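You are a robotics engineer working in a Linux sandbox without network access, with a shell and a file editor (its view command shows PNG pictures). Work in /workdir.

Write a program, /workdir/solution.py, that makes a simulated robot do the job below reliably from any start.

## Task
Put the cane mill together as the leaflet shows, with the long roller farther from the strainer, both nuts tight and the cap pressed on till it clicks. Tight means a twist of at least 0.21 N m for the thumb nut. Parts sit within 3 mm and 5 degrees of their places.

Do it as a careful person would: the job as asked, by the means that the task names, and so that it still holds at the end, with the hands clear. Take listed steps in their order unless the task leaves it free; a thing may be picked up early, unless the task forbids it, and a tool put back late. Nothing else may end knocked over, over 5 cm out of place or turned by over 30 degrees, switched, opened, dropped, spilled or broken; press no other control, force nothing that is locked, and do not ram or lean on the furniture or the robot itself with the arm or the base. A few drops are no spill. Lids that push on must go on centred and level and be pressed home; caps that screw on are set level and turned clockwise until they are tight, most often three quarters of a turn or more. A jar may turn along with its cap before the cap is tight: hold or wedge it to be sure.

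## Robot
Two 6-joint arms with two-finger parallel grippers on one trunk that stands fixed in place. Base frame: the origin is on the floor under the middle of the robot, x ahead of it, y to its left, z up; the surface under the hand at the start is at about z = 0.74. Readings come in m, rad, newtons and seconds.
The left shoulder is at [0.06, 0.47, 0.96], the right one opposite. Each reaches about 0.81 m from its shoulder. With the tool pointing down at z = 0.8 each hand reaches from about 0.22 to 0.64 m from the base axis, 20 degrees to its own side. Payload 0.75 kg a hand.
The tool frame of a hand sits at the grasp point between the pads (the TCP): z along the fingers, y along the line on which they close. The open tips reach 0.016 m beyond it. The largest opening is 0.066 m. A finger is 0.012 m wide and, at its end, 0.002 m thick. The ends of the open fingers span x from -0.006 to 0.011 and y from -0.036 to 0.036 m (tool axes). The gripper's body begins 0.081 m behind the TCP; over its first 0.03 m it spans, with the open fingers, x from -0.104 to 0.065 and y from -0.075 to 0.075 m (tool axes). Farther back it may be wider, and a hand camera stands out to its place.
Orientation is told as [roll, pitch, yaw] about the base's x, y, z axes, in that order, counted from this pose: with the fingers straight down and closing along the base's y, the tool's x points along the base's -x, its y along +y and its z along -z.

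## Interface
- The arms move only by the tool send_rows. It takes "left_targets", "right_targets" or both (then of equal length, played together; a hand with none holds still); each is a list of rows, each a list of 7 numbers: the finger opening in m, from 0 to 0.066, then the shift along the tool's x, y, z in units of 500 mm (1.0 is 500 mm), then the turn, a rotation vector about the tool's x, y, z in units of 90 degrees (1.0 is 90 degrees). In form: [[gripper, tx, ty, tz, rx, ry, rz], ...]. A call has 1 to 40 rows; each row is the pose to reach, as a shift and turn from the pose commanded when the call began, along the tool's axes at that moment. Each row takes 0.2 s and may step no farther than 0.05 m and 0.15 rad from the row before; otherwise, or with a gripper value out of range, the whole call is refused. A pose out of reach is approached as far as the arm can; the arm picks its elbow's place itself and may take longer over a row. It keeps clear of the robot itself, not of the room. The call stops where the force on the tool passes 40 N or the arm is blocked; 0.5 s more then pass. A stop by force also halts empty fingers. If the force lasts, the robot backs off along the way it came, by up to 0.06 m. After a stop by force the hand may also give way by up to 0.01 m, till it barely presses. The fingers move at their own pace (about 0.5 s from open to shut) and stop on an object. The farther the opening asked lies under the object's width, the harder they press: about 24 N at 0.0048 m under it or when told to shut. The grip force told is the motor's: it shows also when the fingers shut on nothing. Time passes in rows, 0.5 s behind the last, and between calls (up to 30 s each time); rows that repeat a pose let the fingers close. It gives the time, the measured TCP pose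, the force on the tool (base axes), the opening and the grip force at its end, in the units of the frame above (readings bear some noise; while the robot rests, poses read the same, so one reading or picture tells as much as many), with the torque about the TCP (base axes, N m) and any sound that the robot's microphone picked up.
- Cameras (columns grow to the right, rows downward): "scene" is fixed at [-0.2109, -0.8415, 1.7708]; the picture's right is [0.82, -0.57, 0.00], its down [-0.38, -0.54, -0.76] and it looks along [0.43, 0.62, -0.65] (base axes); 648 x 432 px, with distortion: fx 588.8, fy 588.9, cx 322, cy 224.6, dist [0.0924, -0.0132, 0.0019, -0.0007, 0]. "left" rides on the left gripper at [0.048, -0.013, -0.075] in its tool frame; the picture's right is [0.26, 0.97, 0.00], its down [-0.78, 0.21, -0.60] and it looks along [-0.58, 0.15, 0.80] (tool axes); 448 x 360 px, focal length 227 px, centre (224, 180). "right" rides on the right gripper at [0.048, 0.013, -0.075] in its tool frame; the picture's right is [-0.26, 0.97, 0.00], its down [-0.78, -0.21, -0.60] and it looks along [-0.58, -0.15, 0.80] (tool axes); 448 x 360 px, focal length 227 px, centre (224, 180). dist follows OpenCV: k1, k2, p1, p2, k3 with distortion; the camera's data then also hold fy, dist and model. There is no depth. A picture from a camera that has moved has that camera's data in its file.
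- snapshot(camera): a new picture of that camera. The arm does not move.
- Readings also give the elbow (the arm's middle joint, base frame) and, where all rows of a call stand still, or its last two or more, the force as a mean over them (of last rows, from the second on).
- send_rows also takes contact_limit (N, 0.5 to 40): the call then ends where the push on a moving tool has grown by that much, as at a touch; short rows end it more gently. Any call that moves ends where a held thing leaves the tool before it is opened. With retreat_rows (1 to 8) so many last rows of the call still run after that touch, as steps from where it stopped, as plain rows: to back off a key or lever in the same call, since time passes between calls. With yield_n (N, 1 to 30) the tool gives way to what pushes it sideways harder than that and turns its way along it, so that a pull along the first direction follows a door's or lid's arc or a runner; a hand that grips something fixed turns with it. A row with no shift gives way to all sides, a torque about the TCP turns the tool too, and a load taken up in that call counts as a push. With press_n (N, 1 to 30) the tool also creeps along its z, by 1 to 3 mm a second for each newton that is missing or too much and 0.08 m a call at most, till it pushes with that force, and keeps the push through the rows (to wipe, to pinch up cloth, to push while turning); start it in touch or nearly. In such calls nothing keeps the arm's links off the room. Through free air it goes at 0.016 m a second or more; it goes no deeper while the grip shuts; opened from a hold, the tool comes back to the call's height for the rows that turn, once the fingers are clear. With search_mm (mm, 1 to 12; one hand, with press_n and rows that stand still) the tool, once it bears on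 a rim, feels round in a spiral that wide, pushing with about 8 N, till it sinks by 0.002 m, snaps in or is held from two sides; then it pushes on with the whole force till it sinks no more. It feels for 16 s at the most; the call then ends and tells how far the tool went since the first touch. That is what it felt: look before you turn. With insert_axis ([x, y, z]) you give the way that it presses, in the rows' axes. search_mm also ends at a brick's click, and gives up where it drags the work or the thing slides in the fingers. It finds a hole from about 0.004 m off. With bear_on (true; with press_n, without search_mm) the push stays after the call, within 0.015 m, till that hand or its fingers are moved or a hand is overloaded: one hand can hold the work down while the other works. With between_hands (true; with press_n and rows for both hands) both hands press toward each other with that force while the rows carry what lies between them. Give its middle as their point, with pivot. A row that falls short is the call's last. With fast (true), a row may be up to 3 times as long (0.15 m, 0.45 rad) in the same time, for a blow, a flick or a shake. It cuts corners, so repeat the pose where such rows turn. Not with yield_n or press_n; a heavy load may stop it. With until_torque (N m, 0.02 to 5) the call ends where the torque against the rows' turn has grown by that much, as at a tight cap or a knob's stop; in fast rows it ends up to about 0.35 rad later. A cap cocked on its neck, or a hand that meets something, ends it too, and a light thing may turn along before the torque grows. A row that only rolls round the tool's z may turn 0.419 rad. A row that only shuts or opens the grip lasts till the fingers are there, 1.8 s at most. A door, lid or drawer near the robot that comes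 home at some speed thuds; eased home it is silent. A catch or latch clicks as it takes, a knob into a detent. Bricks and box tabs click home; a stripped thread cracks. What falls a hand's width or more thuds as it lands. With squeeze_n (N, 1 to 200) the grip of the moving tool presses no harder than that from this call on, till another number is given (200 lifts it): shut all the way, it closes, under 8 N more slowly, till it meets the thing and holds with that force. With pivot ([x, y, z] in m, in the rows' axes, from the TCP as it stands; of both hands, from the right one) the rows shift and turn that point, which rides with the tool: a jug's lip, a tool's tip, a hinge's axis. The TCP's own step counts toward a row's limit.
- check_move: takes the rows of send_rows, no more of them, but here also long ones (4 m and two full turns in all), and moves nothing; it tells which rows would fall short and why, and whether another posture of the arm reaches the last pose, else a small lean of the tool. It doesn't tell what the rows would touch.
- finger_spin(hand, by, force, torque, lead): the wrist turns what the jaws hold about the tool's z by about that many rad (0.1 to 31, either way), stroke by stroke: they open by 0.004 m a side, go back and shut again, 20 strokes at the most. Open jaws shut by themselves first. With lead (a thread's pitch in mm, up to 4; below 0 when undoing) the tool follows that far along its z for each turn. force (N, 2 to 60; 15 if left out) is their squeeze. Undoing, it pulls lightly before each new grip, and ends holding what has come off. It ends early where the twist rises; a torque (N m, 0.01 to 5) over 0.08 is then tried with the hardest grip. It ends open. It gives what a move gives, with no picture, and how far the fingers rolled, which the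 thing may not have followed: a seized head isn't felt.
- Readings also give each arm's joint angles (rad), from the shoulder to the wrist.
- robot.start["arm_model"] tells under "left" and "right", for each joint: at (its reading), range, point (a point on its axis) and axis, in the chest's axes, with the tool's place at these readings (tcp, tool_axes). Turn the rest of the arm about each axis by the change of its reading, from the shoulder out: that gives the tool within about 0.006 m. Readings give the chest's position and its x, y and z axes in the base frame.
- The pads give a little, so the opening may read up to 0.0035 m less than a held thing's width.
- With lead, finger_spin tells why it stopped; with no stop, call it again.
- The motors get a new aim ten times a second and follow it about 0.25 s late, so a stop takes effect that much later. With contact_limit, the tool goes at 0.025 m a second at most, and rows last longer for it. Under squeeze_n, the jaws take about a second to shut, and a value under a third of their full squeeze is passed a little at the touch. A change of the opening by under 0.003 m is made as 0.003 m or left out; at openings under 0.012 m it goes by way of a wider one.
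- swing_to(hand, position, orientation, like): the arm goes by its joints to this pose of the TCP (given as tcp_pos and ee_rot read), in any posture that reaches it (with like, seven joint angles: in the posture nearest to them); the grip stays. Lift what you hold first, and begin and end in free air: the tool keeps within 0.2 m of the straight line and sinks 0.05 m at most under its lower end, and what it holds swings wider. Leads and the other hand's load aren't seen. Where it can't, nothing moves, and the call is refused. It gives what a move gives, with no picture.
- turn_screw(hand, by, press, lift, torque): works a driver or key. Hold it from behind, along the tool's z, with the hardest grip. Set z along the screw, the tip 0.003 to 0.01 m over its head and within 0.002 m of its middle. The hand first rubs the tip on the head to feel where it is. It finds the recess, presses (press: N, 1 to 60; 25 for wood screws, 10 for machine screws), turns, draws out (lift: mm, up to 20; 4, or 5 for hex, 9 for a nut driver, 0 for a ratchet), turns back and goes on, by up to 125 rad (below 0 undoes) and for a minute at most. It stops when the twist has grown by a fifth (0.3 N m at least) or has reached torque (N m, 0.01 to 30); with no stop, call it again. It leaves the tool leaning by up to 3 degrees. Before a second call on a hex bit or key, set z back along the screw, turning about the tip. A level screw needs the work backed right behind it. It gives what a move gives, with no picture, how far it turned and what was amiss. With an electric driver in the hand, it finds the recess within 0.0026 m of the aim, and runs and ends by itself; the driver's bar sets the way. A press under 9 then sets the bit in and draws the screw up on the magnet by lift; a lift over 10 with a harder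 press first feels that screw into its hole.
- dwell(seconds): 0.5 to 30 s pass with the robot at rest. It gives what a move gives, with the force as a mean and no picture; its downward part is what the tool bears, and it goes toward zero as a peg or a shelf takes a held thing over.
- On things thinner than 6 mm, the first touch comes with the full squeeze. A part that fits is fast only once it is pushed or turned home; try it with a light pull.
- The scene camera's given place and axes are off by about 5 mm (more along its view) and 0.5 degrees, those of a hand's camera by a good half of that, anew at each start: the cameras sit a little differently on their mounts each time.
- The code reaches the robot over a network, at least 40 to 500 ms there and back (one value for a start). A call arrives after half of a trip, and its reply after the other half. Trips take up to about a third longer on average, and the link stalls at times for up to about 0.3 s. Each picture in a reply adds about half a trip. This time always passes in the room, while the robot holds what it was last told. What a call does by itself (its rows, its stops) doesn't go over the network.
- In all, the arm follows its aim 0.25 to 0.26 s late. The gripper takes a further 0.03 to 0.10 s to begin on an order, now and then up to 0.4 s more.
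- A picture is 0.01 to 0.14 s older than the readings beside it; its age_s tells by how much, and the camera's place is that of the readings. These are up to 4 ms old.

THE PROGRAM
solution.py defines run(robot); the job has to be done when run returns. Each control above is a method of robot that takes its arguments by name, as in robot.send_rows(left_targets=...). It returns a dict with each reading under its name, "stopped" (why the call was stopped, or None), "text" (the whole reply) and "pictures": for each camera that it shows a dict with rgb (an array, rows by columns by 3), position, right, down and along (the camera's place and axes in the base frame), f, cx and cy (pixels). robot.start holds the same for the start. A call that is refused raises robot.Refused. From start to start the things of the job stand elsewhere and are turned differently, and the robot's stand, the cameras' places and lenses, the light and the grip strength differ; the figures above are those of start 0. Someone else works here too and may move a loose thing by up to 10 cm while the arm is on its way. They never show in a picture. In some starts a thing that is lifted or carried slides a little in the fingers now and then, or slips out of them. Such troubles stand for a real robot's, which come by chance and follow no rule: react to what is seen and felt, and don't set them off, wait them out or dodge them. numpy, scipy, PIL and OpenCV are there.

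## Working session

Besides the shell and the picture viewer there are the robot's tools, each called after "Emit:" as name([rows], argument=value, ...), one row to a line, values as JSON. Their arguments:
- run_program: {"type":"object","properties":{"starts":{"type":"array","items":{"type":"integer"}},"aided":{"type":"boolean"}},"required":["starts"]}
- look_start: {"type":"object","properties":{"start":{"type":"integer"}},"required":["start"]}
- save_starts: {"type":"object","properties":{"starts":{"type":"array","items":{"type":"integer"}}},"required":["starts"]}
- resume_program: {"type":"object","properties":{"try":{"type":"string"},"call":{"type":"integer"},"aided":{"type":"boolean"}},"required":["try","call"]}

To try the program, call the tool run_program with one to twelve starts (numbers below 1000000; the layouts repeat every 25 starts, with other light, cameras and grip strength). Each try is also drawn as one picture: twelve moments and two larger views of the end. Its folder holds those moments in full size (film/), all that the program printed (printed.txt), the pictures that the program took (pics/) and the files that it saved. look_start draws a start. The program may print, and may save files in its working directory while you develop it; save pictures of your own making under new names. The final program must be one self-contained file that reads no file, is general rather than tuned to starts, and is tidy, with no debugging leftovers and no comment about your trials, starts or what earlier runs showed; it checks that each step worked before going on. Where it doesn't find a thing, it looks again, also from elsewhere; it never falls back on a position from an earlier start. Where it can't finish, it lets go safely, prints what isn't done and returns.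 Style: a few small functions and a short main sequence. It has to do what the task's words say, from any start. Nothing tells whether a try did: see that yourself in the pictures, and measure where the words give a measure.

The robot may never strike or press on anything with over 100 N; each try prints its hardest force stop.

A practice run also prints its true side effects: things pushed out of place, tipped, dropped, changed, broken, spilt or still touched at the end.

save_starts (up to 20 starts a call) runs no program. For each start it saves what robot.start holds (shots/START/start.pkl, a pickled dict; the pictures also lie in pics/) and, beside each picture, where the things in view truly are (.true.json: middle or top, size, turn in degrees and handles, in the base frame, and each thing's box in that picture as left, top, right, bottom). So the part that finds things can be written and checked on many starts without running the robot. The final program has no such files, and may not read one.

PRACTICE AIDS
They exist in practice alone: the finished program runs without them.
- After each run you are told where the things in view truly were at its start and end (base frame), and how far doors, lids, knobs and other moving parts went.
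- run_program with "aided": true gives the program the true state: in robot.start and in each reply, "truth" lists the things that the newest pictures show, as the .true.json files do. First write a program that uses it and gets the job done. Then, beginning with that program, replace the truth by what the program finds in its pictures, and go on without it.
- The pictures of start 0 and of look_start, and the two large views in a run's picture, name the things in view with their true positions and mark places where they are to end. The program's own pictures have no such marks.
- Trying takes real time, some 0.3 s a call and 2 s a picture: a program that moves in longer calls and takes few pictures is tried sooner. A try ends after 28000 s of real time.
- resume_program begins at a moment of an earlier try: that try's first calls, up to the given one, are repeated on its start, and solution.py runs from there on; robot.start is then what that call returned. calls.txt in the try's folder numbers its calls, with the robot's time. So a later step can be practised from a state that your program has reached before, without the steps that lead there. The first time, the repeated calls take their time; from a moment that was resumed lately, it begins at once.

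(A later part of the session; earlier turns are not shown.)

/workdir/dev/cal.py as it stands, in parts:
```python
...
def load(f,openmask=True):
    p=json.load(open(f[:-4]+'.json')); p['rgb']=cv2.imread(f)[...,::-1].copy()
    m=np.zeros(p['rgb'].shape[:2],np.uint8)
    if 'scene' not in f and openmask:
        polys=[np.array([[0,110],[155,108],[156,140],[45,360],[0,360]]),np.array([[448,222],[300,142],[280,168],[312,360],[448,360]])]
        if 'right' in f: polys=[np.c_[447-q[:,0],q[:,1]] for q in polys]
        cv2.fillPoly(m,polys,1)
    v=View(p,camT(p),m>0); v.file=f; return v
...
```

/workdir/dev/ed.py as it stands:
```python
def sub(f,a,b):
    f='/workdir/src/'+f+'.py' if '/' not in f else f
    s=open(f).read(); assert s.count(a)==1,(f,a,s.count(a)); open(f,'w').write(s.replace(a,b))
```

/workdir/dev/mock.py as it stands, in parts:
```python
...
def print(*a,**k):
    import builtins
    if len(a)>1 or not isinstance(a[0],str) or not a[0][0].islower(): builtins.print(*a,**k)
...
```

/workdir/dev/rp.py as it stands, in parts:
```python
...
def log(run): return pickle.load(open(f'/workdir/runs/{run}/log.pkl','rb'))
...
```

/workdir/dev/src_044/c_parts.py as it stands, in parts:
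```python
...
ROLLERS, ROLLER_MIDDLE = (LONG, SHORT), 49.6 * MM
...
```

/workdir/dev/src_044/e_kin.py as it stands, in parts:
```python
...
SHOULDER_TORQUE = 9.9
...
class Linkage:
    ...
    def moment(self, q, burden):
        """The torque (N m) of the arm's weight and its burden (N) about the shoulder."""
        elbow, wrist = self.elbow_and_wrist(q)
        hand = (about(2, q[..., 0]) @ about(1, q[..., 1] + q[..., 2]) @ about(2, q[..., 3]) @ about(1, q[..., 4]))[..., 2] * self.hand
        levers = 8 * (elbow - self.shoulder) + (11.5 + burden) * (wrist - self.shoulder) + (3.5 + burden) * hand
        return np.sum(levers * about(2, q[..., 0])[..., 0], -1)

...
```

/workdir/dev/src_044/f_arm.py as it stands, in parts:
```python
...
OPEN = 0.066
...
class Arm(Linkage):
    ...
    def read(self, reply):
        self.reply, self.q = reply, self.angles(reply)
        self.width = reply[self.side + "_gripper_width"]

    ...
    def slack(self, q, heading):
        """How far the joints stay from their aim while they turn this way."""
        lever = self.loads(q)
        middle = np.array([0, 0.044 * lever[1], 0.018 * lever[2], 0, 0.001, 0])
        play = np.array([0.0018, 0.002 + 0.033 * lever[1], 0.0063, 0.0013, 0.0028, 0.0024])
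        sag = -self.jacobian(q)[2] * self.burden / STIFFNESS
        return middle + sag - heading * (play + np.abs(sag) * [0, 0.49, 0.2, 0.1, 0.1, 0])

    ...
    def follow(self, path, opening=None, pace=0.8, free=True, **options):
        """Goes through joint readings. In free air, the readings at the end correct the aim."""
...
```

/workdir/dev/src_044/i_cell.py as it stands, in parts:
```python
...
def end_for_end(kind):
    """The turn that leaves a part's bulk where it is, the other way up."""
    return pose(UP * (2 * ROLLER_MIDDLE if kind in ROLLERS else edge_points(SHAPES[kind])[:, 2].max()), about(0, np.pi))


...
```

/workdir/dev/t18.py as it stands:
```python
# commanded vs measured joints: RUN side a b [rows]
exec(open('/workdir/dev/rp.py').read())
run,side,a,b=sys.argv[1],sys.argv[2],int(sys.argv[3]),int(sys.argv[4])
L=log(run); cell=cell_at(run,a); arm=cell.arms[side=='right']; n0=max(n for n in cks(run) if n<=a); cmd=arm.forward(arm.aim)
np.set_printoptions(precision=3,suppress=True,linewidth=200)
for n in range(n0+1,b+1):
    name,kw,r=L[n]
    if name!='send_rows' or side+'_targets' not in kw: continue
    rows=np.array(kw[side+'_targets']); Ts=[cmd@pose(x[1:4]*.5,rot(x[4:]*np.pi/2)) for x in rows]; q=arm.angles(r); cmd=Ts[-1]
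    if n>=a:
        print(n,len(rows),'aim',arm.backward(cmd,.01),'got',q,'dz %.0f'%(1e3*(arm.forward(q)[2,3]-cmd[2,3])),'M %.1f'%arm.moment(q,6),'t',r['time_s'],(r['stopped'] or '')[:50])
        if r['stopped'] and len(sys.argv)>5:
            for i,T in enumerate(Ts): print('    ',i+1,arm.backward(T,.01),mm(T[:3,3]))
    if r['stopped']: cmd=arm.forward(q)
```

```bash
cd /workdir; cat dev/aid.py; cat build.py; cat dev/t19.py; python dev/t19.py '04[2-4]' | tail -70
```

```text
def note(what, arm, v, kind, T, f, c):
    ROBOT.views.append(dict(what=what, call=getattr(v, 'call', ROBOT.n), side=arm.side, q=v.q, camera=v.camera, mount=arm.mount, errors=arm.errors, width=arm.width, kind=kind, T=T, f=f,
                            placed=[(p.kind, inverse(c.mill) @ p.pose) for p in c.parts if p.seat]))
def truth(part, near=None):
    T = [t for t in ROBOT.truth if NAMES.get(t['name']) == part.kind]
    if T:
        t = min(T, key=lambda t: np.linalg.norm(t['centre'] - (part.pose if near is None else near)[:3, 3])); P('  TRUTH', t['centre'], t['yaw'], t.get('tilt'), t['foot_top_z'])
class TimeUp(BaseException): pass
def job(robot, minutes, setbacks=4, last=len(SEATS), skip=False):
    global MOST_SETBACKS, advance
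    MOST_SETBACKS = setbacks; t0 = time.time(); st = resumed(); cell, first = (st['cell'], st['k']) if st else (Cell(robot), 0); plain = advance
    def advance(cell, seat):
        if time.time() - t0 > 60 * minutes or os.path.exists('/workdir/dev/stop'): raise TimeUp
        if cell.area is not None: checkpoint('%d real %.0f' % (SEATS.index(seat), time.time() - t0), cell=cell, k=SEATS.index(seat)); robot.save()
        return plain(cell, seat)
    try:
        for k in range(first, last):
            if not fill(cell, SEATS[k]):
                print('FAILED', k, SEATS[k].kind); P('FAILED', k, SEATS[k].kind)
                if not (skip and SEATS[k].kind in ('strainer', 'guide', 'nut')): break
                free_hand(cell); lost = cell.loose(SEATS[k].kind)
                if not lost: cell.parts.append(Part(SEATS[k].kind, pose([.9, .6, TABLE_Z])))
        else: print('ALL DONE')
    except TimeUp: print('time up at', k)
    withdraw(cell)
import sys,glob
args=[a for a in sys.argv[1:] if a!='--final']
text=''.join(open(f).read() for f in sorted(glob.glob('/workdir/src/*.py')))
if '--final' in sys.argv: text=''.join(l for l in text.splitlines(True) if not l.rstrip().endswith('# dbg'))
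for n in args: text+='\n\n'+open(f'/workdir/dev/{n}.py').read()
compile(text,'solution.py','exec')
open('/workdir/solution.py','w').write(text)
import re,glob,pickle,numpy as np,os
np.set_printoptions(precision=1,suppress=True,linewidth=200)
num=lambda s:[float(x) for x in re.findall(r'-?\d+\.?\d*',s)]
import sys
for d in sorted(glob.glob('/workdir/runs/%s_*'%sys.argv[1])):
    if not os.path.exists(d+'/log.pkl'): continue
    L=pickle.load(open(d+'/log.pkl','rb')); lines=open(d+'/dbg.txt').read().split('\n')
    base=[(n,t) for n,l in enumerate(L) for t in l[2].get('truth') or [] if 'base' in t['name']]
    cur=None
    def flush():
        if cur and cur['b']: print(d[-12:].replace('start',''),cur['h'],'tries',len(cur['b']),'mill',np.array(cur['m'][0]),np.array(cur['m'][-1]),'err',cur['e'][0],'bias',cur['b'][0],cur['b'][-1] if len(cur['b'])>1 else '')
    for i,l in enumerate(lines):
        if '=====' in l:
            flush(); cur=None
            if 'roller' in l and ' seat ' in l: cur=dict(h=l.split()[2][0]+l.split()[4][0]+' w'+l.split()[9][:2]+' t'+l.split('tilts')[1].split(',')[1].split(']')[0],b=[],m=[],e=[],s=1 if 'long' in l else -1)
        elif cur and '  mill' in l: cur['m'].append(num(l)[1:4])
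        elif cur and 'centre' in l and 'TRUTH' in lines[i+1]:
            v=num(l); n=int(v[0])
            if len(v)<7: continue
            e=np.array(v[-6:]); t=num(lines[i+1])[1:4]; b=min(base,key=lambda x:abs(x[0]-n))[1]; a=np.radians(b['yaw']+90)
            R=np.array([[np.cos(a),-np.sin(a)],[np.sin(a),np.cos(a)]]); seat=np.array(b['centre'][:2])*1e3+R@[18,27*cur['s']]; h=77.5 if cur['s']>0 else 63.7
            cur['b'].append(np.array(t[:2])*1e3-seat-(e[:2]+h*np.array([e[4],-e[3]])/1e3)); cur['e'].append(e[:2])
    flush()
042_100 sl w47 t 28 tries 1 mill [ 0.2  0.7 -0.2] [ 0.3  1.7 -0.2] err [-0.1 -0.5] bias [-0.6 -0.4] 
042_100 ll w15 t 20 tries 1 mill [-0.2  1.7  0.4] [ 0.6  1.  -0.1] err [0.9 0.1] bias [ 0.3 -0.9] 
042_103 sl w47 t 47 tries 1 mill [ 1.2 -0.9 -0.2] [ 1.9 -1.  -0.8] err [ 0.4 -0.3] bias [ 0.  -0.3] 
042_103 ll w15 t 41 tries 1 mill [ 0.1 -0.3 -1.3] [ 0.8 -0.  -0.9] err [ 0.  -0.6] bias [0.4 0.5] 
042_110 sl w47 t 20 tries 2 mill [ 0.  -0.5 -1. ] [ 0.5 -0.7 -1. ] err [1.9 0. ] bias [ 0.3 -0.3] [ 0.5 -0.2]
042_110 ll w15 t 10 tries 2 mill [-0.   0.4 -0.5] [0.2 0.3 0.2] err [-0.4 -0.3] bias [ 0.2 -0.1] [0.7 0.1]
042_111 sr w47 t 10 tries 1 mill [-1.1 -0.6  0.7] [-1.1 -0.4  0.5] err [2.  0.7] bias [-0.7 -1.6] 
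042_111 lr w15 t 41 tries 1 mill [ 0.4 -1.2 -0.9] [-0.4 -0.6 -0.4] err [0.5 1.4] bias [ 0.4 -0.6] 
042_112 sl w47 t 40 tries 1 mill [-1.2  0.7  0.9] [-1.3  0.6  1.1] err [0.4 0.6] bias [-0.6  1.4] 
042_112 ll w15 t 35 tries 1 mill [-0.6  0.2  0.9] [0.7 0.5 0.4] err [-0.3  0.7] bias [-1.8  1.4] 
042_118 sl w47 t 53 tries 4 mill [-0.4 -1.5  1.6] [ 0.5 -0.7  0.9] err [0.3 0.6] bias [108.5 168.4] [109.4 169.1]
042_118 ll w15 t 35 tries 1 mill [-0.5 -0.   0.3] [-1.   0.6  1.5] err [ 1.9 -2.2] bias [ -2.6 -53. ] 
042_119 sr w47 t 41 tries 1 mill [ 0.6  0.3 -0.5] [ 0.2  0.6 -0.1] err [-0.5 -0.5] bias [-0.3 -0. ] 
042_119 ll w15 t 35 tries 5 mill [-0.  -1.6 -1.2] [ 0.9 -0.3 -0.3] err [-0.5 -0.9] bias [-1.2 -0.9] [ 0.4 -0.2]
042_120 sl w47 t 28 tries 1 mill [-1.3  1.5  1.9] [-2.   2.3  3. ] err [-0.5  0.9] bias [-1.1 -0.6] 
042_120 ll w15 t 20 tries 1 mill [-0.3 -0.6 -0.3] [-0.6 -0.3 -0.5] err [-0.3  0. ] bias [-0.3  0.2] 
042_121 sl w47 t 47 tries 1 mill [-0.3 -0.5  1.3] [-0.9  0.2  1.8] err [ 0.7 -1. ] bias [ 0.5 -1.3] 
042_121 ll w15 t 30 tries 1 mill [-1.   0.6 -1.6] [-0.7  0.8 -0.5] err [ 3.  -2.8] bias [-2.2 -1.6] 
042_122 sl w15 t 53 tries 1 mill [-0.5 -0.2  0.4] [-0.3 -0.1  0.5] err [0.4 0.5] bias [1.1 0.7] 
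042_122 ll w15 t 28 tries 2 mill [1.4 1.6 1.9] [1.  1.4 1.2] err [ 3.8 -2.7] bias [-1.2  0.6] [-0.9  0.7]
042_123 sl w47 t 35 tries 1 mill [ 1.   0.3 -0.5] [ 0.9  0.5 -0.8] err [-0.4  1.6] bias [0.2 0.3] 
042_123 ll w15 t 70 tries 1 mill [-0.2  1.2 -0.8] [ 0.   1.3 -1.2] err [-0.4  0.3] bias [0.8 0.5] 
042_124 sl w47 t 47 tries 1 mill [0.8 0.8 0.6] [0.5 1.3 0.9] err [0.7 0.1] bias [ 0.4 -0.5] 
042_124 ll w15 t 35 tries 1 mill [0.9 0.7 0.9] [ 0.4 -0.1  1.2] err [ 1.9 -1.1] bias [ 0.3 -1.2] 
043_101 sl w47 t 53 tries 1 mill [0.8 0.1 0.1] [ 1.  -0.1 -0. ] err [-0.3  0.1] bias [ 1.1 -0.1] 
043_101 ll w15 t 28 tries 1 mill [ 1.5 -1.2 -0.5] [ 0.6 -1.1 -1.2] err [0.4 0.4] bias [ 1.3 -1. ] 
043_102 sr w47 t 60 tries 1 mill [ 2.1 -2.4 -0.3] [0.1 0.2 0.8] err [ 0.  -0.6] bias [ 0.8 -0.4] 
043_102 ll w15 t 28 tries 1 mill [ 0.2 -0.8  0.3] [ 0.4 -0.6  0.3] err [-0.3 -0.1] bias [ 0.5 -0.7] 
043_104 sl w47 t 28 tries 1 mill [-0.7  0.8  0.6] [-0.9  0.9  0.6] err [-0.2 -0.3] bias [ 0.4 -0. ] 
043_104 ll w15 t 20 tries 1 mill [-0.8  0.3 -0.7] [-0.7  0.6  0.1] err [ 0.3 -0.8] bias [0.3 0.6] 
043_109 sl w47 t 20 tries 2 mill [ 1.5  0.4 -0.8] [ 1.9  0.4 -0.5] err [-0.4  0.2] bias [0.1 0.6] [-0.2 -0. ]
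043_109 ll w15 t 35 tries 1 mill [-0.5  0.7 -1. ] [ 0.7 -1.5 -1.7] err [-0.2 -0.2] bias [ 0.2 -1.9] 
043_113 sl w47 t 35 tries 1 mill [0.6 0.4 0.4] [0.6 0.5 0.5] err [-0.6  2. ] bias [-0.1 -1.3] 
043_114 sl w47 t 35 tries 1 mill [-0.6  0.2  0.9] [-1.4  1.1  1.8] err [-0.4 -0. ] bias [-1.3 -1.6] 
043_114 ll w15 t 28 tries 1 mill [ 0.2 -3.2  0.3] [-0.3 -2.7 -0.1] err [ 2.3 -0.3] bias [ 1.  -3.5] 
043_116 sl w47 t 41 tries 1 mill [-1.8 -0.3  0.3] [-1.5 -0.2  0.3] err [-0.   0.4] bias [-1.7 -1.3] 
043_116 ll w15 t 60 tries 1 mill [-2.1 -1.1  0.9] [-3.2 -1.4  0.7] err [-0.1  0. ] bias [-1.1  0.2] 
043_118 sl w47 t 60 tries 6 mill [ 0.2 -1.8  0.2] [ 2.8 -1.1 -1. ] err [0.5 1.4] bias [ 1.8 -1.7] [0.1 1. ]
043_118 ll w15 t 41 tries 1 mill [0. 0. 0.] [-1.1  0.1  0.4] err [-0.1  0.5] bias [-0.7 -1.6] 
043_119 sr w47 t 41 tries 1 mill [ 0.6 -0.5 -0.5] [ 0.7 -0.  -0.8] err [0.9 1.1] bias [ 0.2 -0.8] 
043_119 ll w15 t 35 tries 1 mill [-0.  -0.4  0.1] [ 0.4 -0.3 -0.3] err [-0.2  0.6] bias [-0.  -0.4] 
043_120 sl w47 t 28 tries 2 mill [ 0.2 -0.5 -0.6] [ 0.3 -0.5 -0.4] err [-2.1  1.3] bias [ 0.3 -0.6] [ 0.9 -0.8]
043_120 ll w15 t 20 tries 1 mill [-0.6 -1.  -0. ] [-0.3 -0.4 -0.9] err [-0.4  0.2] bias [0.3 0.8] 
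044_125 sl w47 t 28 tries 1 mill [0.7 0.8 0.6] [0.1 0.9 1. ] err [1.5 0.5] bias [ 0.7 -1.4] 
044_125 ll w15 t 20 tries 14 mill [-0.1 -1.3 -0.7] [ 1.6 -3.2 -3.1] err [-1.9 -1.5] bias [ 0.4 -1.9] [ 2.8 -5.4]
044_127 sr w15 t 48 tries 1 mill [-1.4  1.1 -1. ] [-1.7  0.9 -1. ] err [-0.7  0.2] bias [-1.   0.5] 
044_127 ll w15 t 28 tries 1 mill [ 0.3  0.1 -1. ] [-0.2  0.4 -1. ] err [ 2.1 -2.7] bias [0.3 0.1] 
044_128 sl w47 t 47 tries 1 mill [ 0.8 -0.8  0.2] [ 1.2 -0.4 -0.1] err [ 0.1 -0.2] bias [ 1.3 -0.2] 
044_130 sl w47 t 40 tries 4 mill [3.1 0.6 1.6] [3.  0.7 1.6] err [-0.7  0.2] bias [ 1.3 -0.7] [ 1.8 -0.1]
044_130 ll w15 t 28 tries 1 mill [ 0.3 -0.1 -0. ] [0.6 0.1 0.2] err [0.3 0.8] bias [0.7 0.4] 
044_134 sl w47 t 20 tries 4 mill [0.8 0.7 1.1] [1.  0.6 1.1] err [-0.2  0.1] bias [1.4 0.2] [ 1.2 -1.2]
044_134 ll w15 t 28 tries 1 mill [ 0.9 -1.8 -3. ] [ 1.6 -0.4 -1.1] err [-0.2  0.4] bias [ 0.2 -1. ] 
044_136 sr w47 t 35 tries 1 mill [ 1.2 -1.8 -2.1] [ 0.9 -0.9 -1.7] err [-0.5 -0.5] bias [ 0.4 -0.6] 
044_136 ll w15 t 48 tries 5 mill [-1.   1.3  1.3] [1.  0.1 0.3] err [-0.7 -1.5] bias [ 1.2 -1.3] [ 1.7 -2.2]
044_138 sl w47 t 35 tries 1 mill [0.2 1.2 1. ] [-0.1  1.4  1.2] err [ 0.2 -0.4] bias [0.1 0.2] 
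044_138 ll w15 t 28 tries 1 mill [ 0.4 -0.7 -1.1] [ 1.5 -1.9 -2. ] err [0.3 0.7] bias [ 0.8 -2.4] 
044_141 sl w47 t 41 tries 1 mill [ 0.7  0.5 -0.4] [-0.   0.4 -0.7] err [-0.1 -0.8] bias [-0.3  1.5] 
044_141 ll w15 t 53 tries 2 mill [-0.3  0.3 -0.3] [-1.6 -0.5 -0.3] err [-0.6  0.3] bias [-2.5  1.1] [-2.9  0.8]
044_144 sr w47 t 41 tries 1 mill [0.2 0.4 0.3] [ 0.5  0.3 -0.3] err [-0.7 -3.2] bias [1.  0.8] 
044_144 ll w15 t 35 tries 7 mill [0. 0. 0.] [-0.7  0.5 -0. ] err [ 0.5 -0.4] bias [2.5 0.6] [2.2 0.4]
044_146 sl w47 t 47 tries 1 mill [-0.4  0.   1.5] [-0.7  0.1  1.6] err [-0.4 -0.4] bias [-0.2 -1.2] 
044_149 sl w47 t 47 tries 1 mill [1.2 0.3 0.1] [0.9 0.9 0.5] err [-0.2 -0. ] bias [ 1.1 -0.6] 
044_149 ll w15 t 35 tries 4 mill [0.6 1.  0.8] [0.6 0.6 0.8] err [2.2 0.4] bias [0.4 0. ] [ 0.3 -0.7]
```

```bash
cd /workdir; grep -n "=====\|SETBACK" runs/044_start146/dbg.txt | head -12; awk '/===== short/{f=1} f{print; n++} n>26{exit}' runs/044_start146/dbg.txt | cut -c1-200; awk '/===== short/{f=1} f{print; n++} n>28{exit}' runs/043_start113/dbg.txt | cut -c1-200; cat dev/calls.py
```

```text
24:94 ===== bush right seat score 1.55 w 31.5 from [ 317.5 -119.1  740.4] tilts [20, 20] t 189.8
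50:129 ===== bush right seat score 1.49 w 31.5 from [ 324.6 -450.5  741.9] tilts [20, 20] t 413.5
80:172 ===== strainer right seat score 1.56 w 12.0 from [359.7 -12.9 741.2] tilts [20, 20] t 519.4
101:198 ===== short roller left seat score 1.37 w 47.5 from [395.4 251.4 739. ] tilts [47, 47] t 331.9
121:225 SETBACK the short roller is not in its seat
137:299 SETBACK the short roller is nowhere to be seen
153:361 SETBACK the short roller is nowhere to be seen
169:423 SETBACK the short roller is nowhere to be seen
185:485 SETBACK the short roller is nowhere to be seen
203:567 SETBACK the short roller is nowhere to be seen
198 ===== short roller left seat score 1.37 w 47.5 from [395.4 251.4 739. ] tilts [47, 47] t 331.9
200  travel risk 0.6 34 3
203  see [ -0.1  -2.6   1.5  -6.   -1.3 114.9] f 0.73
205  see [ -0.3   0.2  -0.6   0.2   1.2 -20.6] f 0.73
206  grasp err [  1.5  -0.9   0.2 -15.4   1.1   8.5]
206   TRUTH [0.399, 0.251, 0.804] 104.0 0 [0.74, 0.867]
207  lift moment 8.3
209  hand [ 0.  -1.2  1.1  6.2  2.7 12.9] f 0.71 w 47.3
209  slid 1.9
209  goal merit 0.91
209  travel risk 1.5 30 8
212  mill [-0.4  0.   1.5] f 0.69 ERR [-4.6  2.7 32.7 -3.3  3.7 -3.5]
214  mill [-0.7  0.1  1.6] f 0.75 ERR [ -1.6  -0.7  26.   -9.2  -0.1 -55.8]
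218  centre [[1.5, 0.2, 21.6], [-0.0, 1.7, 17.0], [-0.7, 0.9, 16.1], [-0.4, -0.4, 18.4]] [ -9.  -22.7 -23.9]
218   TRUTH [0.518, -0.078, 0.874] 36.0 1 [0.809, 0.938]
220  sink 13.5 [[0.2, -1.8, 15.6], [-0.5, 0.8, 8.1]] [ -9.7   1.2 -63.7]
222  sink 3.5 [[0.1, 0.5, 3.4]] [ -8.9   1.5 -55.8]
224 #ck 3 real 700
225  placed [  -0.1   -0.1    0.2  -22.6    9.  -678.3] f 0.71 0.28
225   TRUTH [0.506, -0.072, 0.86] 33.0 14 [0.79, 0.93]
225 SETBACK the short roller is not in its seat
238  recheck mill [-0.2  0.4  0.2  2.9  0.7  2.1] f 0.56 2226
238  found short roller False f 0.19 [510.7 -75.2 797.4] 2
238  found short roller False f 0.19 [510.7 -75.2 797.4] 2
238  found short roller True f 0.19 [510.7 -75.2 797.4] 2
238  found short roller True f 0.19 [510.7 -75.2 797.4] 2
254  recheck mill [-0.5  0.6  0.4  3.2  1.6  3.1] f 0.55 1975
211 ===== short roller left seat score 1.41 w 47.5 from [456.  282.2 738.9] tilts [35, 35] t 486.2
213  travel risk 0.5 41 1
217  see [  -1.4    0.2    1.3   -4.5    1.7 -148.6] f 0.80
219  see [ -0.1   0.9  -0.4   4.    1.9 -18.1] f 0.73
220  grasp err [-0.3  0.4 -0.9 -0.8  0.   2. ]
220   TRUTH [0.454, 0.29, 0.804] 71.0 0 [0.74, 0.867]
221  lift moment 10.3
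223  goal merit 0.96
223  travel risk 1.5 41 8
227  mill [0.6 0.4 0.4] f 0.73 ERR [ -0.3   1.   54.1 -26.4 -17.3   9.1]
230  hand [  0.3   0.1  -0.2 -26.9   2.5 -34.5] f 0.68 w 47.3
230  mill [0.6 0.5 0.5] f 0.65 ERR [ 0.2  1.3 23.7 -9.8 -3.8  7. ]
234  centre [[-0.8, 0.7, 19.0], [-0.9, 1.3, 16.3], [1.6, -1.7, 18.9], [-0.6, 2.0, 16.9]] [ -4.9 -19.8 109.1]
234   TRUTH [0.468, -0.076, 0.872] -74.0 1 [0.807, 0.936]
236  sink 13.5 [[-0.2, -2.0, 14.2], [0.7, -1.1, 10.4]] [-11.6  -4.9 -17.7]
237  hand [  1.5  -0.2  -1.1 -20.5  34.7 -32.3] f 0.73 w 47.3
238  sink 3.5 [[1.5, -1.4, 2.3]] [-0.9 -2.4 13.1]
240 #ck 3 real 698
241  placed [-0.8  0.4 -0.5 -5.5 -3.5 83.2] f 0.77 0.70
241   TRUTH [0.47, -0.077, 0.854] -80.0 0 [0.79, 0.918]
241 #ck 4 real 699
241 ===== long roller left seat score 1.06 w 15.6 from [320.1 283.3 739.8] tilts [28, 28] t 595.9
241  travel risk 1.5 51 3
245  see [  -0.9   -0.2   -0.9   -2.5   -0.9 -283.1] f 0.64
247  see [ -0.3  -0.1   0.9  -0.5   1.1 -10.2] f 0.58
248  grasp err [-0.5 -0.7 -0.3 -0.2  3.5  2.5]
248   TRUTH [0.318, 0.289, 0.818] 62.0 0 [0.74, 0.895]
249  lift moment 7.5
251   wide 0.22 -> 0.23
import pickle,sys,numpy as np
L=pickle.load(open('runs/%s/log.pkl'%sys.argv[1],'rb')); first=int(sys.argv[4]) if len(sys.argv)>4 else 0
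for n in range(int(sys.argv[2]),int(sys.argv[3])+1):
    name,k,r=L[n-first]
    if name!='send_rows': print(n,name); continue
    s=list(k)[0][:-7]
    print(n,s[0],len(k[s+'targets']),np.round(np.array(r[s+'tcp_pos'])*1e3).astype(int),np.round(r[s+'joint angles'],2)[[0,1,3,4,5,6]],'F',np.round(r[s+'wrist_force']).astype(int),'w %.1f %.0f'%(r[s+'gripper_width']*1e3,r[s+'gripper_force']),(r['stopped'] or '')[11:60])
```

```bash
cd /workdir; python dev/calls.py 044_start146 216 225; python - <<'E'
import pickle
L=pickle.load(open('/workdir/runs/044_start146/log.pkl','rb'))
for n in range(212,228):
    tr=L[n][2].get('truth') or []
    print(n,L[n][0],[(t['name'][:8],t['centre'],t.get('tilt'),t['foot_top_z']) for t in tr if ('short' in t['name'] or ('bush' in t['name'] and t['centre'][2]>.78 and t['centre'][1]<-.06))])
E
python dev/t18.py 044_start146 left 216 224; sed -n 1,72p src/c_parts.py
```

```text
216 l 4 [516 -69 879] [ 0.95  0.95  0.85 -0.48  0.63  0.72] F [-1  1 -5] w 47.3 26 
217 l 4 [515 -70 878] [ 0.95  0.95  0.85 -0.49  0.63  0.74] F [-1  3 -4] w 47.3 25 
218 l 4 [514 -71 880] [ 0.96  0.96  0.85 -0.54  0.64  0.8 ] F [-3  6 -4] w 47.3 25 
219 l 6 [516 -72 878] [ 0.95  0.96  0.85 -0.48  0.62  0.73] F [ 0  0 -4] w 47.3 24 
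220 l 35 [516 -70 870] [ 0.94  0.96  0.86 -0.47  0.6   0.71] F [ 1 -2 -5] w 47.3 25 
221 snapshot
222 l 7 [516 -70 866] [ 0.94  0.97  0.86 -0.49  0.59  0.74] F [-3  4 -4] w 47.3 25 
223 l 3 [517 -70 866] [ 0.94  0.97  0.86 -0.49  0.59  0.74] F [-2  3  0] w 57.3 0 
224 l 6 [519 -72 924] [ 0.94  0.9   0.81 -0.43  0.67  0.66] F [-1  1 -3] w 57.3 0 
225 snapshot
212 snapshot [('bronze b', [0.52, -0.078, 0.797], 1, [0.787, 0.807]), ('short ro', [0.515, -0.075, 0.887], 0, [0.824, 0.951])]
213 send_rows [('bronze b', [0.52, -0.078, 0.797], 1, [0.787, 0.807]), ('short ro', [0.518, -0.078, 0.881], 0, [0.817, 0.945])]
214 snapshot [('bronze b', [0.52, -0.078, 0.797], 1, [0.787, 0.807]), ('short ro', [0.518, -0.078, 0.881], 0, [0.817, 0.945])]
215 send_rows [('bronze b', [0.52, -0.078, 0.797], 1, [0.787, 0.807]), ('short ro', [0.521, -0.078, 0.877], 1, [0.813, 0.942])]
216 send_rows [('bronze b', [0.52, -0.078, 0.797], 1, [0.787, 0.807]), ('short ro', [0.52, -0.077, 0.872], 1, [0.808, 0.936])]
217 send_rows [('bronze b', [0.52, -0.078, 0.797], 1, [0.787, 0.807]), ('short ro', [0.519, -0.077, 0.871], 1, [0.807, 0.935])]
218 send_rows [('bronze b', [0.52, -0.078, 0.797], 1, [0.787, 0.807]), ('short ro', [0.518, -0.078, 0.874], 1, [0.809, 0.938])]
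219 send_rows [('bronze b', [0.52, -0.078, 0.797], 1, [0.787, 0.807]), ('short ro', [0.52, -0.079, 0.871], 1, [0.807, 0.935])]
220 send_rows [('bronze b', [0.52, -0.078, 0.797], 1, [0.787, 0.807]), ('short ro', [0.52, -0.077, 0.863], 0, [0.8, 0.927])]
221 snapshot [('bronze b', [0.52, -0.078, 0.797], 1, [0.787, 0.807]), ('short ro', [0.52, -0.077, 0.863], 0, [0.8, 0.927])]
222 send_rows [('bronze b', [0.52, -0.078, 0.797], 1, [0.787, 0.807]), ('short ro', [0.52, -0.077, 0.859], 0, [0.795, 0.923])]
223 send_rows [('bronze b', [0.52, -0.077, 0.797], 3, [0.787, 0.808]), ('short ro', [0.506, -0.073, 0.86], 14, [0.79, 0.93])]
224 send_rows [('bronze b', [0.52, -0.077, 0.797], 3, [0.787, 0.808]), ('short ro', [0.506, -0.072, 0.86], 14, [0.79, 0.93])]
225 snapshot [('bronze b', [0.52, -0.077, 0.797], 3, [0.787, 0.808]), ('short ro', [0.506, -0.072, 0.86], 14, [0.79, 0.93])]
226 send_rows [('bronze b', [0.52, -0.077, 0.797], 3, [0.787, 0.808]), ('short ro', [0.506, -0.072, 0.86], 14, [0.79, 0.93])]
227 send_rows [('bronze b', [0.52, -0.077, 0.797], 3, [0.787, 0.808]), ('short ro', [0.506, -0.072, 0.86], 14, [0.79, 0.93])]
216 4 aim [-0.944  0.923  0.851  0.488  0.622 -0.722] got [-0.947  0.952  0.848  0.483  0.634 -0.727] dz -21 M 13.5 t 622.0 
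217 4 aim [-0.952  0.923  0.851  0.512  0.612 -0.753] got [-0.95   0.954  0.849  0.493  0.632 -0.744] dz -25 M 13.5 t 623.7 
218 4 aim [-0.961  0.923  0.85   0.558  0.628 -0.81 ] got [-0.96   0.953  0.851  0.546  0.637 -0.804] dz -24 M 13.5 t 625.5 
219 6 aim [-0.942  0.93   0.851  0.485  0.594 -0.722] got [-0.948  0.957  0.849  0.488  0.616 -0.734] dz -20 M 13.5 t 627.7 
220 35 aim [-0.942  0.93   0.851  0.485  0.594 -0.722] got [-0.942  0.958  0.866  0.474  0.599 -0.722] dz -27 M 13.5 t 635.6 
222 7 aim [-0.942  0.947  0.852  0.5    0.583 -0.74 ] got [-0.943  0.968  0.865  0.487  0.593 -0.737] dz -22 M 13.5 t 638.7 
223 3 aim [-0.942  0.947  0.852  0.5    0.583 -0.74 ] got [-0.943  0.968  0.864  0.493  0.59  -0.743] dz -22 M 13.5 t 640.5 
224 6 aim [-0.943  0.851  0.8    0.438  0.666 -0.662] got [-0.942  0.905  0.803  0.431  0.676 -0.663] dz -41 M 13.5 t 642.6 
# ---------------------------------------------------------------- the mill and its parts (mm)

def square(half):
    return rectangle(-half, half, -half, half)


def star(n, radii, phases):
    angles = (np.arange(n)[:, None] + phases) * 2 * np.pi / n
    return np.c_[(radii * np.cos(angles)).ravel(), (radii * np.sin(angles)).ravel()]


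def pair(shape, y):
    return shape.shifted(y=y) + shape.shifted(y=-y)


def under(shape):
    return shape.at(pose(rotation=about(0, np.pi)))


def toward_robot(shape, y, z):
    return shape.at(pose([0, y * MM, z * MM], rot([0, -np.pi / 2, 0])))


def roller_shape(square_end):
    return (turned((7.0, 0), (7.8, 1), (7.8, 17.1), (23.7, 17.1), (23.7, 77.3), (22.6, 82.2),
                   (7.8, 82.2), (7.8, 106.7))
            + loft(square(5.1), [(1, 106.7), (1, square_end)]))


LONG, SHORT = "long roller", "short roller"
SEAT_Y, POST_Y, DECK = 27, 92.1, 43.4
TRAY = rectangle(-74.5, 57.8, -115.2, 115.2)
BASE = (loft(TRAY, [(1, 4.6), (1, 38.4)]) + loft(TRAY, [(1, 38.4), (1, DECK)]).blind()
        + loft(TRAY, [(1, 38.4), (1, 48.7)], solid=False)
        + (block(-74.5, -72.5, -115.2, 115.2, DECK, 48.7) + block(55.8, 57.8, -115.2, 115.2, DECK, 48.7)
           + pair(block(-74.5, 57.8, -1, 1, DECK, 48.7), 114.2)).blind()
        + bore(16.9, DECK).shifted(-46.2, -71.9) + toward_robot(turned((4.7, 74.5), (4.7, 96.2)), -71.9, 29.6)
        + pair(turned((19, DECK), (19, 57.7)) + bore(13.4, 57.7), SEAT_Y)
        + pair(turned((2.8, DECK), (2.8, 56.5), (1.4, 58.5)).shifted(-51), 27)
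        + pair(turned((8.9, DECK), (8.9, 135.8), (3.8, 135.8), (3.8, 159.8), (2.8, 160.8)), POST_Y))
PIN = turned((2.5, 144.7), (2.5, 155.2))
CRANK_ARM = turned((13.2, 0), (13.2, 15.7)) + mouth(square(5.6), 15.7) + under(mouth(square(5.6), 0)) + block(12, 101, -8.3, 8.3, 0, 7.4)
HANDLE = (turned((10.7, 0), (10.7, 7.4)) + turned((7.7, 8.4), (10.7, 19), (10.7, 51), (7, 57.7))).shifted(106.7)
SHAPES = {
    "bush": (turned((10, 0), (11.7, 2), (11.7, 10.7), (15.7, 10.7), (15.7, 17.8), (15.4, 18.5), (15, 19))
             + bore(8.8, 19) + under(bore(8.8, 0))),
    "strainer": (turned((13.8, 0), (16.7, 11.8), (20.5, 11.8), (20.5, 14.3)) + bore(14.7, 14.3)
                 + turned((6, 25.9), (6, 38.6), (5, 39.6))),
    LONG: roller_shape(144.7) + PIN,
    SHORT: roller_shape(127.3),
    "guide": (block(-13, 17.1, -36.9, 36.9, 0, 5.2) + block(13.4, 17.1, -25.8, 25.8, 5.2, 79.5)
              + pair(bore(3.6, 5.2), 27) + toward_robot(turned((16.8, -13.4), (20.2, 3)), 0, 54.3)),
    "bridge": block(-23.9, 23.9, -109.7, 109.7, 0, 10.6) + pair(bore(11.7, 10.6), 26.9) + pair(bore(4.6, 10.6), 91.9),
    "nut": (loft(15.3 * polygon(10, np.pi / 10), [(0.93, 4.4), (1, 5.3), (1, 15.1), (0.93, 16)]) + turned((8.8, 0), (8.8, 4.4))
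            + bore(4.2, 16) + under(bore(4.2, 0))),
    "gear": (loft(star(12, [21.5, 30.3, 30.3, 21.5], [-0.32, -0.094, 0.094, 0.32]), [(1, 0), (1, 9.8)], solid=False)
             + turned((22, 0), (22, 9.8)).blind() + turned((13, 9.8), (13, 21.8)) + mouth(square(5.7), 21.8)
             + under(mouth(square(5.7), 0))),
    "crank": CRANK_ARM + HANDLE,
    "cap": turned((12.2, 0), (12.2, 15.2), (10.4, 16.5)),
}

SHAFT_ENDS = {LONG: loft(square(5.1), [(1, 106.7), (1, 144.7)]) + PIN, SHORT: loft(square(5.1), [(1, 106.7), (1, 127.3)])}
HOLDER = block(-36, 36, -85, 85, 0, 24) + pair(bore(8.5, 24), 42)
LEAFLET = block(-4, 0, -220, 220, 0, 330).at(pose(rotation=about(1, 0.63)))
LEAFLET_FOOT = block(0, 12, -210, 210, 0, 4)
STAND = block(0, 177, -790, 790, 740, 843) + pair(turned((100, 843), (100, 1000)).shifted(60), 470)
UNKNOWN = block(170, 900, -700, 700, 740, 900)
ROLLERS, ROLLER_MIDDLE = (LONG, SHORT), 49.6 * MM
WEIGHTS = {LONG: 6.0, SHORT: 6.0, "bridge": 2.6, "guide": 2.0}
# By how much less of its outline a part may show than others do.
FAINTNESS = {LONG: 0.12, SHORT: 0.12}
```

```bash
cd /workdir; cat src/n_nuts.py; cat dev/ed.py; cat dev/x23.py; cat dev/rec.py | head -80; cat dev/all.sh
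```

```text
# ---------------------------------------------------------------- turning the nuts down

LEAD, NUT_OPENING = 1.25 * MM / (2 * np.pi), 0.042
STROKE_STEP, FIRM_TWIST, TIGHT_TWIST = 0.1, 0.3, 0.42
STROKE_TILTS = (0, 15, 22, 30, 38, 45)


def longest_run(flags):
    bounds = np.flatnonzero(np.diff(np.r_[0, flags, 0])).reshape(-1, 2)
    return slice(*max(bounds, key=np.diff, default=(0, 0)))


def plan_stroke(cell, nut):
    """The arm that can make the longest clockwise stroke round a nut, and its tool poses in the nut's frame."""
    terrain, choices = cell.terrain(nut), []
    for arm, tilt in itertools.product(cell.arms, np.radians(STROKE_TILTS)):
        x, y, _ = arm.outward(nut.pose) @ nut.pose[:3, :3]
        pad, height = PAD * [tilt > 0, 1, 1], 0.0055 + 0.005 * (np.cos(tilt) + np.sin(tilt))
        tools = np.array([pose(height * UP - axes @ pad, axes) for axes in aimed(np.arctan2(y, x) - np.arange(-2.8, 2.8, STROKE_STEP), tilt)])
        stroke = tools[longest_run(merits(arm, terrain, raised(nut.pose, 0.003) @ tools, NUT_OPENING, 0.01) > 0.15)]
        choices.append((len(stroke) - 6 * tilt, arm, stroke))
    _, arm, stroke = max(choices, key=lambda choice: choice[0] if len(choice[2]) > 3 else -99)
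    if len(stroke) <= 3:
        raise Setback("the nut is out of reach")
    return arm, stroke


def is_tight(twists):
    """Whether the twists read so far (N m) end high, over what friction in the joints makes them read anyway."""
    risen = twists - max(np.median(twists), 0.06)
    return twists[-1] > TIGHT_TWIST or np.all(risen[-3:] > 0.25) or np.sum(twists[-14:] > FIRM_TWIST) >= 6


class Tightening:
    """Turns a nut down its post: in long strokes while it is high, then in short steps, reading the twist."""

    def __init__(self, cell, nut):
        self.cell, self.nut, (self.arm, self.stroke) = cell, nut, plan_stroke(cell, nut)
        self.at, self.last = len(self.stroke) // 2, len(self.stroke) - 1
        self.idle = np.ptp(self.arm.backward(nut.pose @ self.stroke, 0.01), axis=0) < 0.02
        P(' stroke', self.arm.side, len(self.stroke), 'tilt %.0f' % np.degrees(np.pi - tilt_of(self.stroke[0])))  # dbg
        cell.use(self.arm)
        cell.travel(self.arm, raised(nut.pose, THREAD + 0.025) @ self.stroke[self.at], cell.terrain())
        self.measure()

    def measure(self):
        """Looks at the nut. Its height is counted from the turns made, unless it is seen to be quite another."""
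        nut, planned = self.nut, self.nut.pose
        self.place, T = inspect(self.cell, self.arm, nut)
        nut.pose, height = planned, (T - self.place)[2, 3] - 0.001
        if height > THREAD + 0.004:
            nut.pose, nut.seat = raised(planned, height), None
            raise Setback("the nut is not on its thread")
        if abs(height - nut.height) > 0.003:
            nut.height = max(height, 0)

    def tool_at(self, index):
        """The tool's pose at a step of the stroke. A nut whose thread has yet to catch is pushed down a little."""
        starting = self.arm.opening == 0 and self.nut.height > THREAD - 0.0004
        return raised(self.place, max(self.nut.height, 0) - 0.003 * starting) @ self.stroke[index]

    def swing(self, end, **options):
        """Goes along the stroke. Joints that have no part in it are eased, lest they creep."""
        arm, way = self.arm, 1 if end > self.at else -1
        path = [np.where(self.idle, arm.wanted, arm.readings_for(self.tool_at(index))) for index in range(self.at, end + way, way)[1:]]
        arm.heading, self.at = arm.heading * ~self.idle, end
        arm.follow(path, pace=0.95, **options)

    def let_go(self):
        self.arm.grip(NUT_OPENING, 1)
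        self.arm.relax()

    def regrip(self):
        self.let_go()
        self.swing(0)
        for _ in range(5):
            if np.linalg.norm(difference(self.arm.tool @ pose(PAD), self.tool_at(0) @ pose(PAD))[:3]) < 0.0025:
                break
            self.arm.nudge(self.tool_at(0), leeway=(0.008, 0.05))
        self.arm.grip(0, 1)
        if not 0.025 < self.arm.width < 0.033:
            raise Setback("the fingers missed the nut")
        if self.nut.height > THREAD - 0.0004:
            self.arm.glide(raised(self.arm.tool, -0.003), free=False)

    def turn(self, steps):
        """Turns the nut by at most so many steps. Gives the twist (N m) at the end."""
        if self.at == self.last or self.arm.opening > 0:
            self.regrip()
        first, steps = self.at, min(steps, self.last - self.at)
        try:
            self.swing(first + steps, free=False, **({"until_torque": 0.2} if steps > 2 else {}))
            twist = self.arm.reply[self.arm.side + "_wrist_torque"][2]
        except Setback:
            self.at = int(np.argmax(np.sum(self.stroke[:, :3, :3] * (inverse(self.place) @ self.arm.tool)[:3, :3], (1, 2))))
            twist = FIRM_TWIST
            self.let_go()
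        self.nut.height -= (self.at - first) * STROKE_STEP * LEAD
        P(' turned', steps, mm(self.nut.height), 'w', mm(self.arm.width), mm(difference(self.arm.tool, self.tool_at(self.at))[:3]), twist)  # dbg
        return twist

    def run(self):
        """Turns till the twist is high, or till the pads slip over the lobes, having twisted as hard as they can."""
        twists = np.zeros(1)
        self.arm.glide(self.tool_at(self.at), NUT_OPENING)
        while not is_tight(twists) and self.nut.height > -0.002:
            free_run = int((self.nut.height / LEAD - 1.8) / STROKE_STEP)
            twists = np.r_[twists, self.turn(1 if twists[-6:].max() > FIRM_TWIST - 0.04 else max(free_run, 2))]
        tight = self.nut.height > -0.002
        self.nut.height = max(self.nut.height, 0)
        self.let_go()
        self.arm.follow(self.arm.column(self.arm.q)[1:3], OPEN)
        self.measure()
        if not tight or self.nut.height > 0.002:
            raise Setback("the nut is not tight yet")
def sub(f,a,b):
    f='/workdir/src/'+f+'.py' if '/' not in f else f
    s=open(f).read(); assert s.count(a)==1,(f,a,s.count(a)); open(f,'w').write(s.replace(a,b))
def experiment(r): job(r, 80, 5)
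import pickle, time, traceback, os
np.set_printoptions(precision=1, suppress=True, linewidth=200)
class Recorder:
    def __init__(s, robot):
        s.robot, s.start, s.Refused = robot, robot.start, robot.Refused; s.first = 0
        s.log = [('start', {}, s.slim(robot.start))]; s.truth = robot.start.get('truth', []); s.last = robot.start; s.views = []
    @property
    def n(s): return s.first + len(s.log) - 1
    def slim(s, r):
        d = {a: b for a, b in r.items() if a != 'pictures'}
        d['pictures'] = {c: {a: b for a, b in p.items() if a != 'rgb'} for c, p in r['pictures'].items()}
        return d
    def __getattr__(s, n):
        def call(**k):
            r = getattr(s.robot, n)(**k)
            s.log.append((n, k, s.slim(r))); s.truth = r.get('truth', s.truth)
            if 'left_tcp_pos' in r: s.last = r
            return r
        return call
    def save(s):
        open('first.txt', 'w').write(str(s.first))
        pickle.dump(s.log, open('log.pkl', 'wb')); pickle.dump(s.views, open('views.pkl', 'wb'))
class Dump(pickle.Pickler):
    def persistent_id(s, o):
        if isinstance(o, Recorder): return ('robot',)
        if isinstance(o, type) and globals().get(o.__name__) is o: return ('class', o.__name__)
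        if isinstance(o, Grip): return next(('grip', k, g.index(o)) for k, g in GRIPS.items() if o in g)
        if isinstance(o, Seat): return ('seat', SEATS.index(o))
class Undump(pickle.Unpickler):
    def persistent_load(s, p): return ROBOT if p[0] == 'robot' else globals()[p[1]] if p[0] == 'class' else SEATS[p[1]] if p[0] == 'seat' else GRIPS[p[1]][p[2]]
def checkpoint(label, **state):
    Dump(open(f'ck_{ROBOT.n}.pkl', 'wb')).dump(state); P('#ck', label)
def resumed():
    if 'arm_model' in ROBOT.start and ROBOT.start.get('time_s', 1) == 0: return None
    d, n, *at = open('/workdir/dev/resume.txt').read().split(); ROBOT.first = int(at[0] if at else n)
    return Undump(open(f'/workdir/runs/{d}/ck_{n}.pkl', 'rb')).load()
def P(*a): print(ROBOT.n, *a, file=open('dbg.txt', 'a'))
def extra(r): return [l for l in r['text'].split('\n') if not l.startswith(('left_', 'right_', 'left joints', 'right joints', 'truth', 'chest', 'time', 'stops so'))] or ''
def mm(d): return np.round(np.asarray(d) * 1e3, 1)
def run(robot):
    global ROBOT
    ROBOT = r = Recorder(robot); t = time.time(); c = time.process_time()
    try: experiment(r)
    except Exception: print(traceback.format_exc()[-500:]); P(traceback.format_exc())
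    r.save(); print('calls', r.n, 'real s', round(time.time() - t), 'cpu', round(time.process_time() - c))
Part.stopovers=0; Cell.rollers_told=True
export OMP_NUM_THREADS=1 OPENBLAS_NUM_THREADS=1
cd /workdir; echo "$@" | tr ' ' '\n' | timeout 570 xargs -P2 -I{} sh -c 'python dev/mock.py {} > /tmp/out{}.txt 2>&1'
for s in "$@"; do cut -c1-170 /tmp/out$s.txt | sed 's/survey.*missing \[\]//; s/calls.*cpu/cpu/'; done
```

```bash
cd /workdir; cat > /tmp/e1.py <<'E'
import sys; sys.path.insert(0,'/workdir/dev')
from ed import sub
sub('f_arm','''REVERSAL_COSTS = np.array([3, 20, 14, 0, 0, 0])
''','''REVERSAL_COSTS, MOST_BIAS = np.array([3, 20, 14, 0, 0, 0]), np.array([0.03, 0.03, 0.03, 0.05, 0.05, 0.1])
FOLDING = np.array([0, -0.5, 1, 0, -0.5, 0])
''')
sub('f_arm','''    return q + max(least - q[2], 0) * np.array([0, -0.5, 1, 0, -0.5, 0])''','''    return q + max(least - q[2], 0) * FOLDING''')
sub('f_arm','''        self.read(robot.start)
        self.heading, self.wanted, self.aim = np.zeros(6), self.q, self.q
''','''        self.read(robot.start)
        self.reset()

    def reset(self):
        self.heading, self.bias, self.wanted, self.aim = np.zeros(6), np.zeros(6), self.q, self.q
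''')
sub('f_arm','''        return middle + sag - heading * (play''','''        return self.bias + middle + sag - heading * (play''')
sub('f_arm','''            self.heading, self.wanted, self.aim = np.zeros(6), self.q, self.q
        return stopped''','''            self.reset()
        return stopped''')
sub('f_arm','''        """Takes the pose that the tool has come to as the one wanted."""
        self.wanted, self.aim = self.q, self.q - self.slack(self.q, self.heading)
''','''        """Takes the pose that the tool has come to in free air as the one wanted, and corrects the slack by it, within bounds."""
        self.wanted, self.bias = self.q, np.clip(self.bias + self.q - self.aim - self.slack(self.q, self.heading), -MOST_BIAS, MOST_BIAS)

    def take_bearings(self):
        """Works out the aim anew from the readings, as a stop leaves it in doubt."""
        self.bias = np.zeros(6)
        self.aim = self.q - self.slack(self.q, self.heading)

    def attainable(self, descent):
        """What is left of a descent once an overloaded shoulder has crept down; at least its end, as near as can be."""
        least = self.steepest - 0.005
        return [q for q in descent if q[1] > least] or [q - 2 * (least - q[1]) * FOLDING for q in descent[-1:]]
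''')
sub('f_arm','''    def risks(self, path, terrain, balls):''','''    def crept(self, path):
        """A path as the arm will truly go it: under too heavy a load the shoulder creeps down."""
        creep = np.minimum(0.0015 * np.cumsum(np.clip(self.moment(np.array(path), self.burden) - SHOULDER_TORQUE - 1, 0, 2.5)), 0.05)
        return path + np.outer(creep, [0, 1, 0, 0, 0, 0])

    def risks(self, path, terrain, balls):''')
sub('f_arm','''self.risks(across, terrain, balls).sum()''','''self.risks(self.crept(across), terrain, balls).sum()''')
sub('i_cell','''        if descent or (load is None and arm.opening < OPEN):
            arm.follow(descent, OPEN if load is None else None)''','''        if load is None:
            arm.take_bearings()
        if descent or (load is None and arm.opening < OPEN):
            arm.follow(*((descent, OPEN) if load is None else (arm.attainable(descent),)))''')
sub('i_cell','''    reversible = abs(T[2, 2]) < 0.9 if kind in ROLLERS else tumbled and kind in ("bush", "nut", "cap", "gear")
    return poses + [twisted @ end_for_end(kind) for twisted in poses if reversible]''','''    return poses + [twisted @ end_for_end(kind) for twisted in poses if tumbled and kind in ("bush", "nut", "cap", "gear")]''')
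E
python /tmp/e1.py; grep -n "arm.follow(\*" -B8 -A2 src/i_cell.py; cat src/d_fit.py | sed -n 60,129p
```

```text
112-    def travel(self, arm, T, terrain, load=None, rungs=RUNGS[1:]):
113-        """Rises, crosses over and comes down to a tool pose, by the way that keeps clearest."""
114-        risk, across, descent = arm.route(T, terrain, load, rungs)
115-        if rungs[0]: P(' travel risk %.1f' % risk, len(across), len(descent))  # dbg
116-        arm.follow(across, pace=0.6 if arm.burden else 0.8 if descent else 0.95)
117-        if load is None:
118-            arm.take_bearings()
119-        if descent or (load is None and arm.opening < OPEN):
120:            arm.follow(*((descent, OPEN) if load is None else (arm.attainable(descent),)))
121-
122-    def park(self, arm):
    points, edge = points[keep], edge[keep]
    keep = ~hidden(shape.solids if others is None else np.r_[shape.solids, others.solids], view.eye, points)
    points, edge = points[keep], edge[keep]
    step = unit(view.project(points + 1e-4 * unit(b[edge] - a[edge])) - view.project(points))
    return points, step[:, ::-1] * [1, -1], edge


def edge_peaks(view, pixels, normals, reach):
    """The places and strengths of the edges along each normal."""
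    steps = np.arange(-reach - 1, reach + 1.1, 0.5)
    rows = pixels[:, None] + normals[:, None] * steps[:, None]
    strength = view.contrast(rows, normals)
    left, mid, right = strength[:, :-2], strength[:, 1:-1], strength[:, 2:]
    peak = (mid > left) & (mid >= right) & (mid > 0.012) & view.shows(rows[:, 1:-1], 1)
    places = steps[1:-1] + 0.25 * (left - right) / np.minimum(left - 2 * mid + right, -1e-9)
    return np.where(peak, places, 0), np.where(peak, mid / (mid + 0.04), 0)


def best_shift(view, pixels, normals, reach):
    """The shift in the picture that lays an outline best on its edges."""
    pick = slice(None, None, max(1, len(pixels) // 160))
    steps = np.arange(-reach, reach + 0.1, 1.5)
    shifts = np.stack(np.meshgrid(steps, steps), -1).reshape(-1, 2)
    strength = view.contrast(pixels[pick, None] + shifts, normals[pick])
    score = np.mean(strength / (strength + 0.05), 0)
    return shifts[np.argmax(score * (1 - 0.1 * np.sum(shifts ** 2, 1) / reach ** 2))]


def pixel_jacobian(view, points, origin):
    """How the points' pixels move with a shift and a turn about the origin."""
    local = (points - view.eye) @ view.camera[:3, :3]
    axes = view.camera[:3, :3].T
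    shift = (axes[:2] - (local[:, :2] / local[:, 2:])[..., None] * axes[2]) * (view.focal / local[:, 2:])[..., None]
    return np.concatenate([shift, np.cross((points - origin)[:, None], shift)], -1)


def fit(shape, guess, views, doubt, others=None, search=0, reaches=(5, 3, 2)):
    """The pose near the guess at which a shape's edges lie on those in the views.

    doubt holds the guess's standard errors (shift, turn), or their covariance. Also gives the
    share of the outline that was found and the number of outline points in sight.
    """
    doubt = np.asarray(doubt, float)
    prior = np.linalg.inv(doubt if doubt.ndim == 2 else np.diag(doubt ** 2))
    T, found, count = guess, 0.0, 0
    for reach in reaches:
        rows = []
        for view in views:
            points, normals, _ = outline(shape.at(T), view, others)
            if len(points) >= 8:
                pixels = view.project(points)
                shift = best_shift(view, pixels, normals, search) if search else np.zeros(2)
                places, weights = edge_peaks(view, pixels + shift, normals, reach)
                J = np.einsum("ni,nij->nj", normals, pixel_jacobian(view, points, T[:3, 3]))
                rows.append((J, places + (normals @ shift)[:, None], weights, normals @ shift))
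        if not rows:
            return T, 0.0, 0
        J, places, weights, expected = (np.concatenate(column) for column in zip(*rows))
        index, offset = np.arange(len(J)), difference(guess, T)
        for width in np.geomspace(0.7 * reach, max(0.2 * reach, 0.7), 6):
            likely = weights * np.exp(-0.5 * ((places - expected[:, None]) / width) ** 2)
            best = likely.argmax(1)
            weighted = J.T * likely[index, best] * 0.5
            step = np.linalg.solve(weighted @ J + prior, weighted @ places[index, best] + prior @ offset)
            expected = J @ step
        T, search = moved(T, step[:3], step[3:]), 0
        found, count = np.mean(np.max(weights * (np.abs(places - expected[:, None]) < 1.0), 1)), len(J)
    return T, found, count
```

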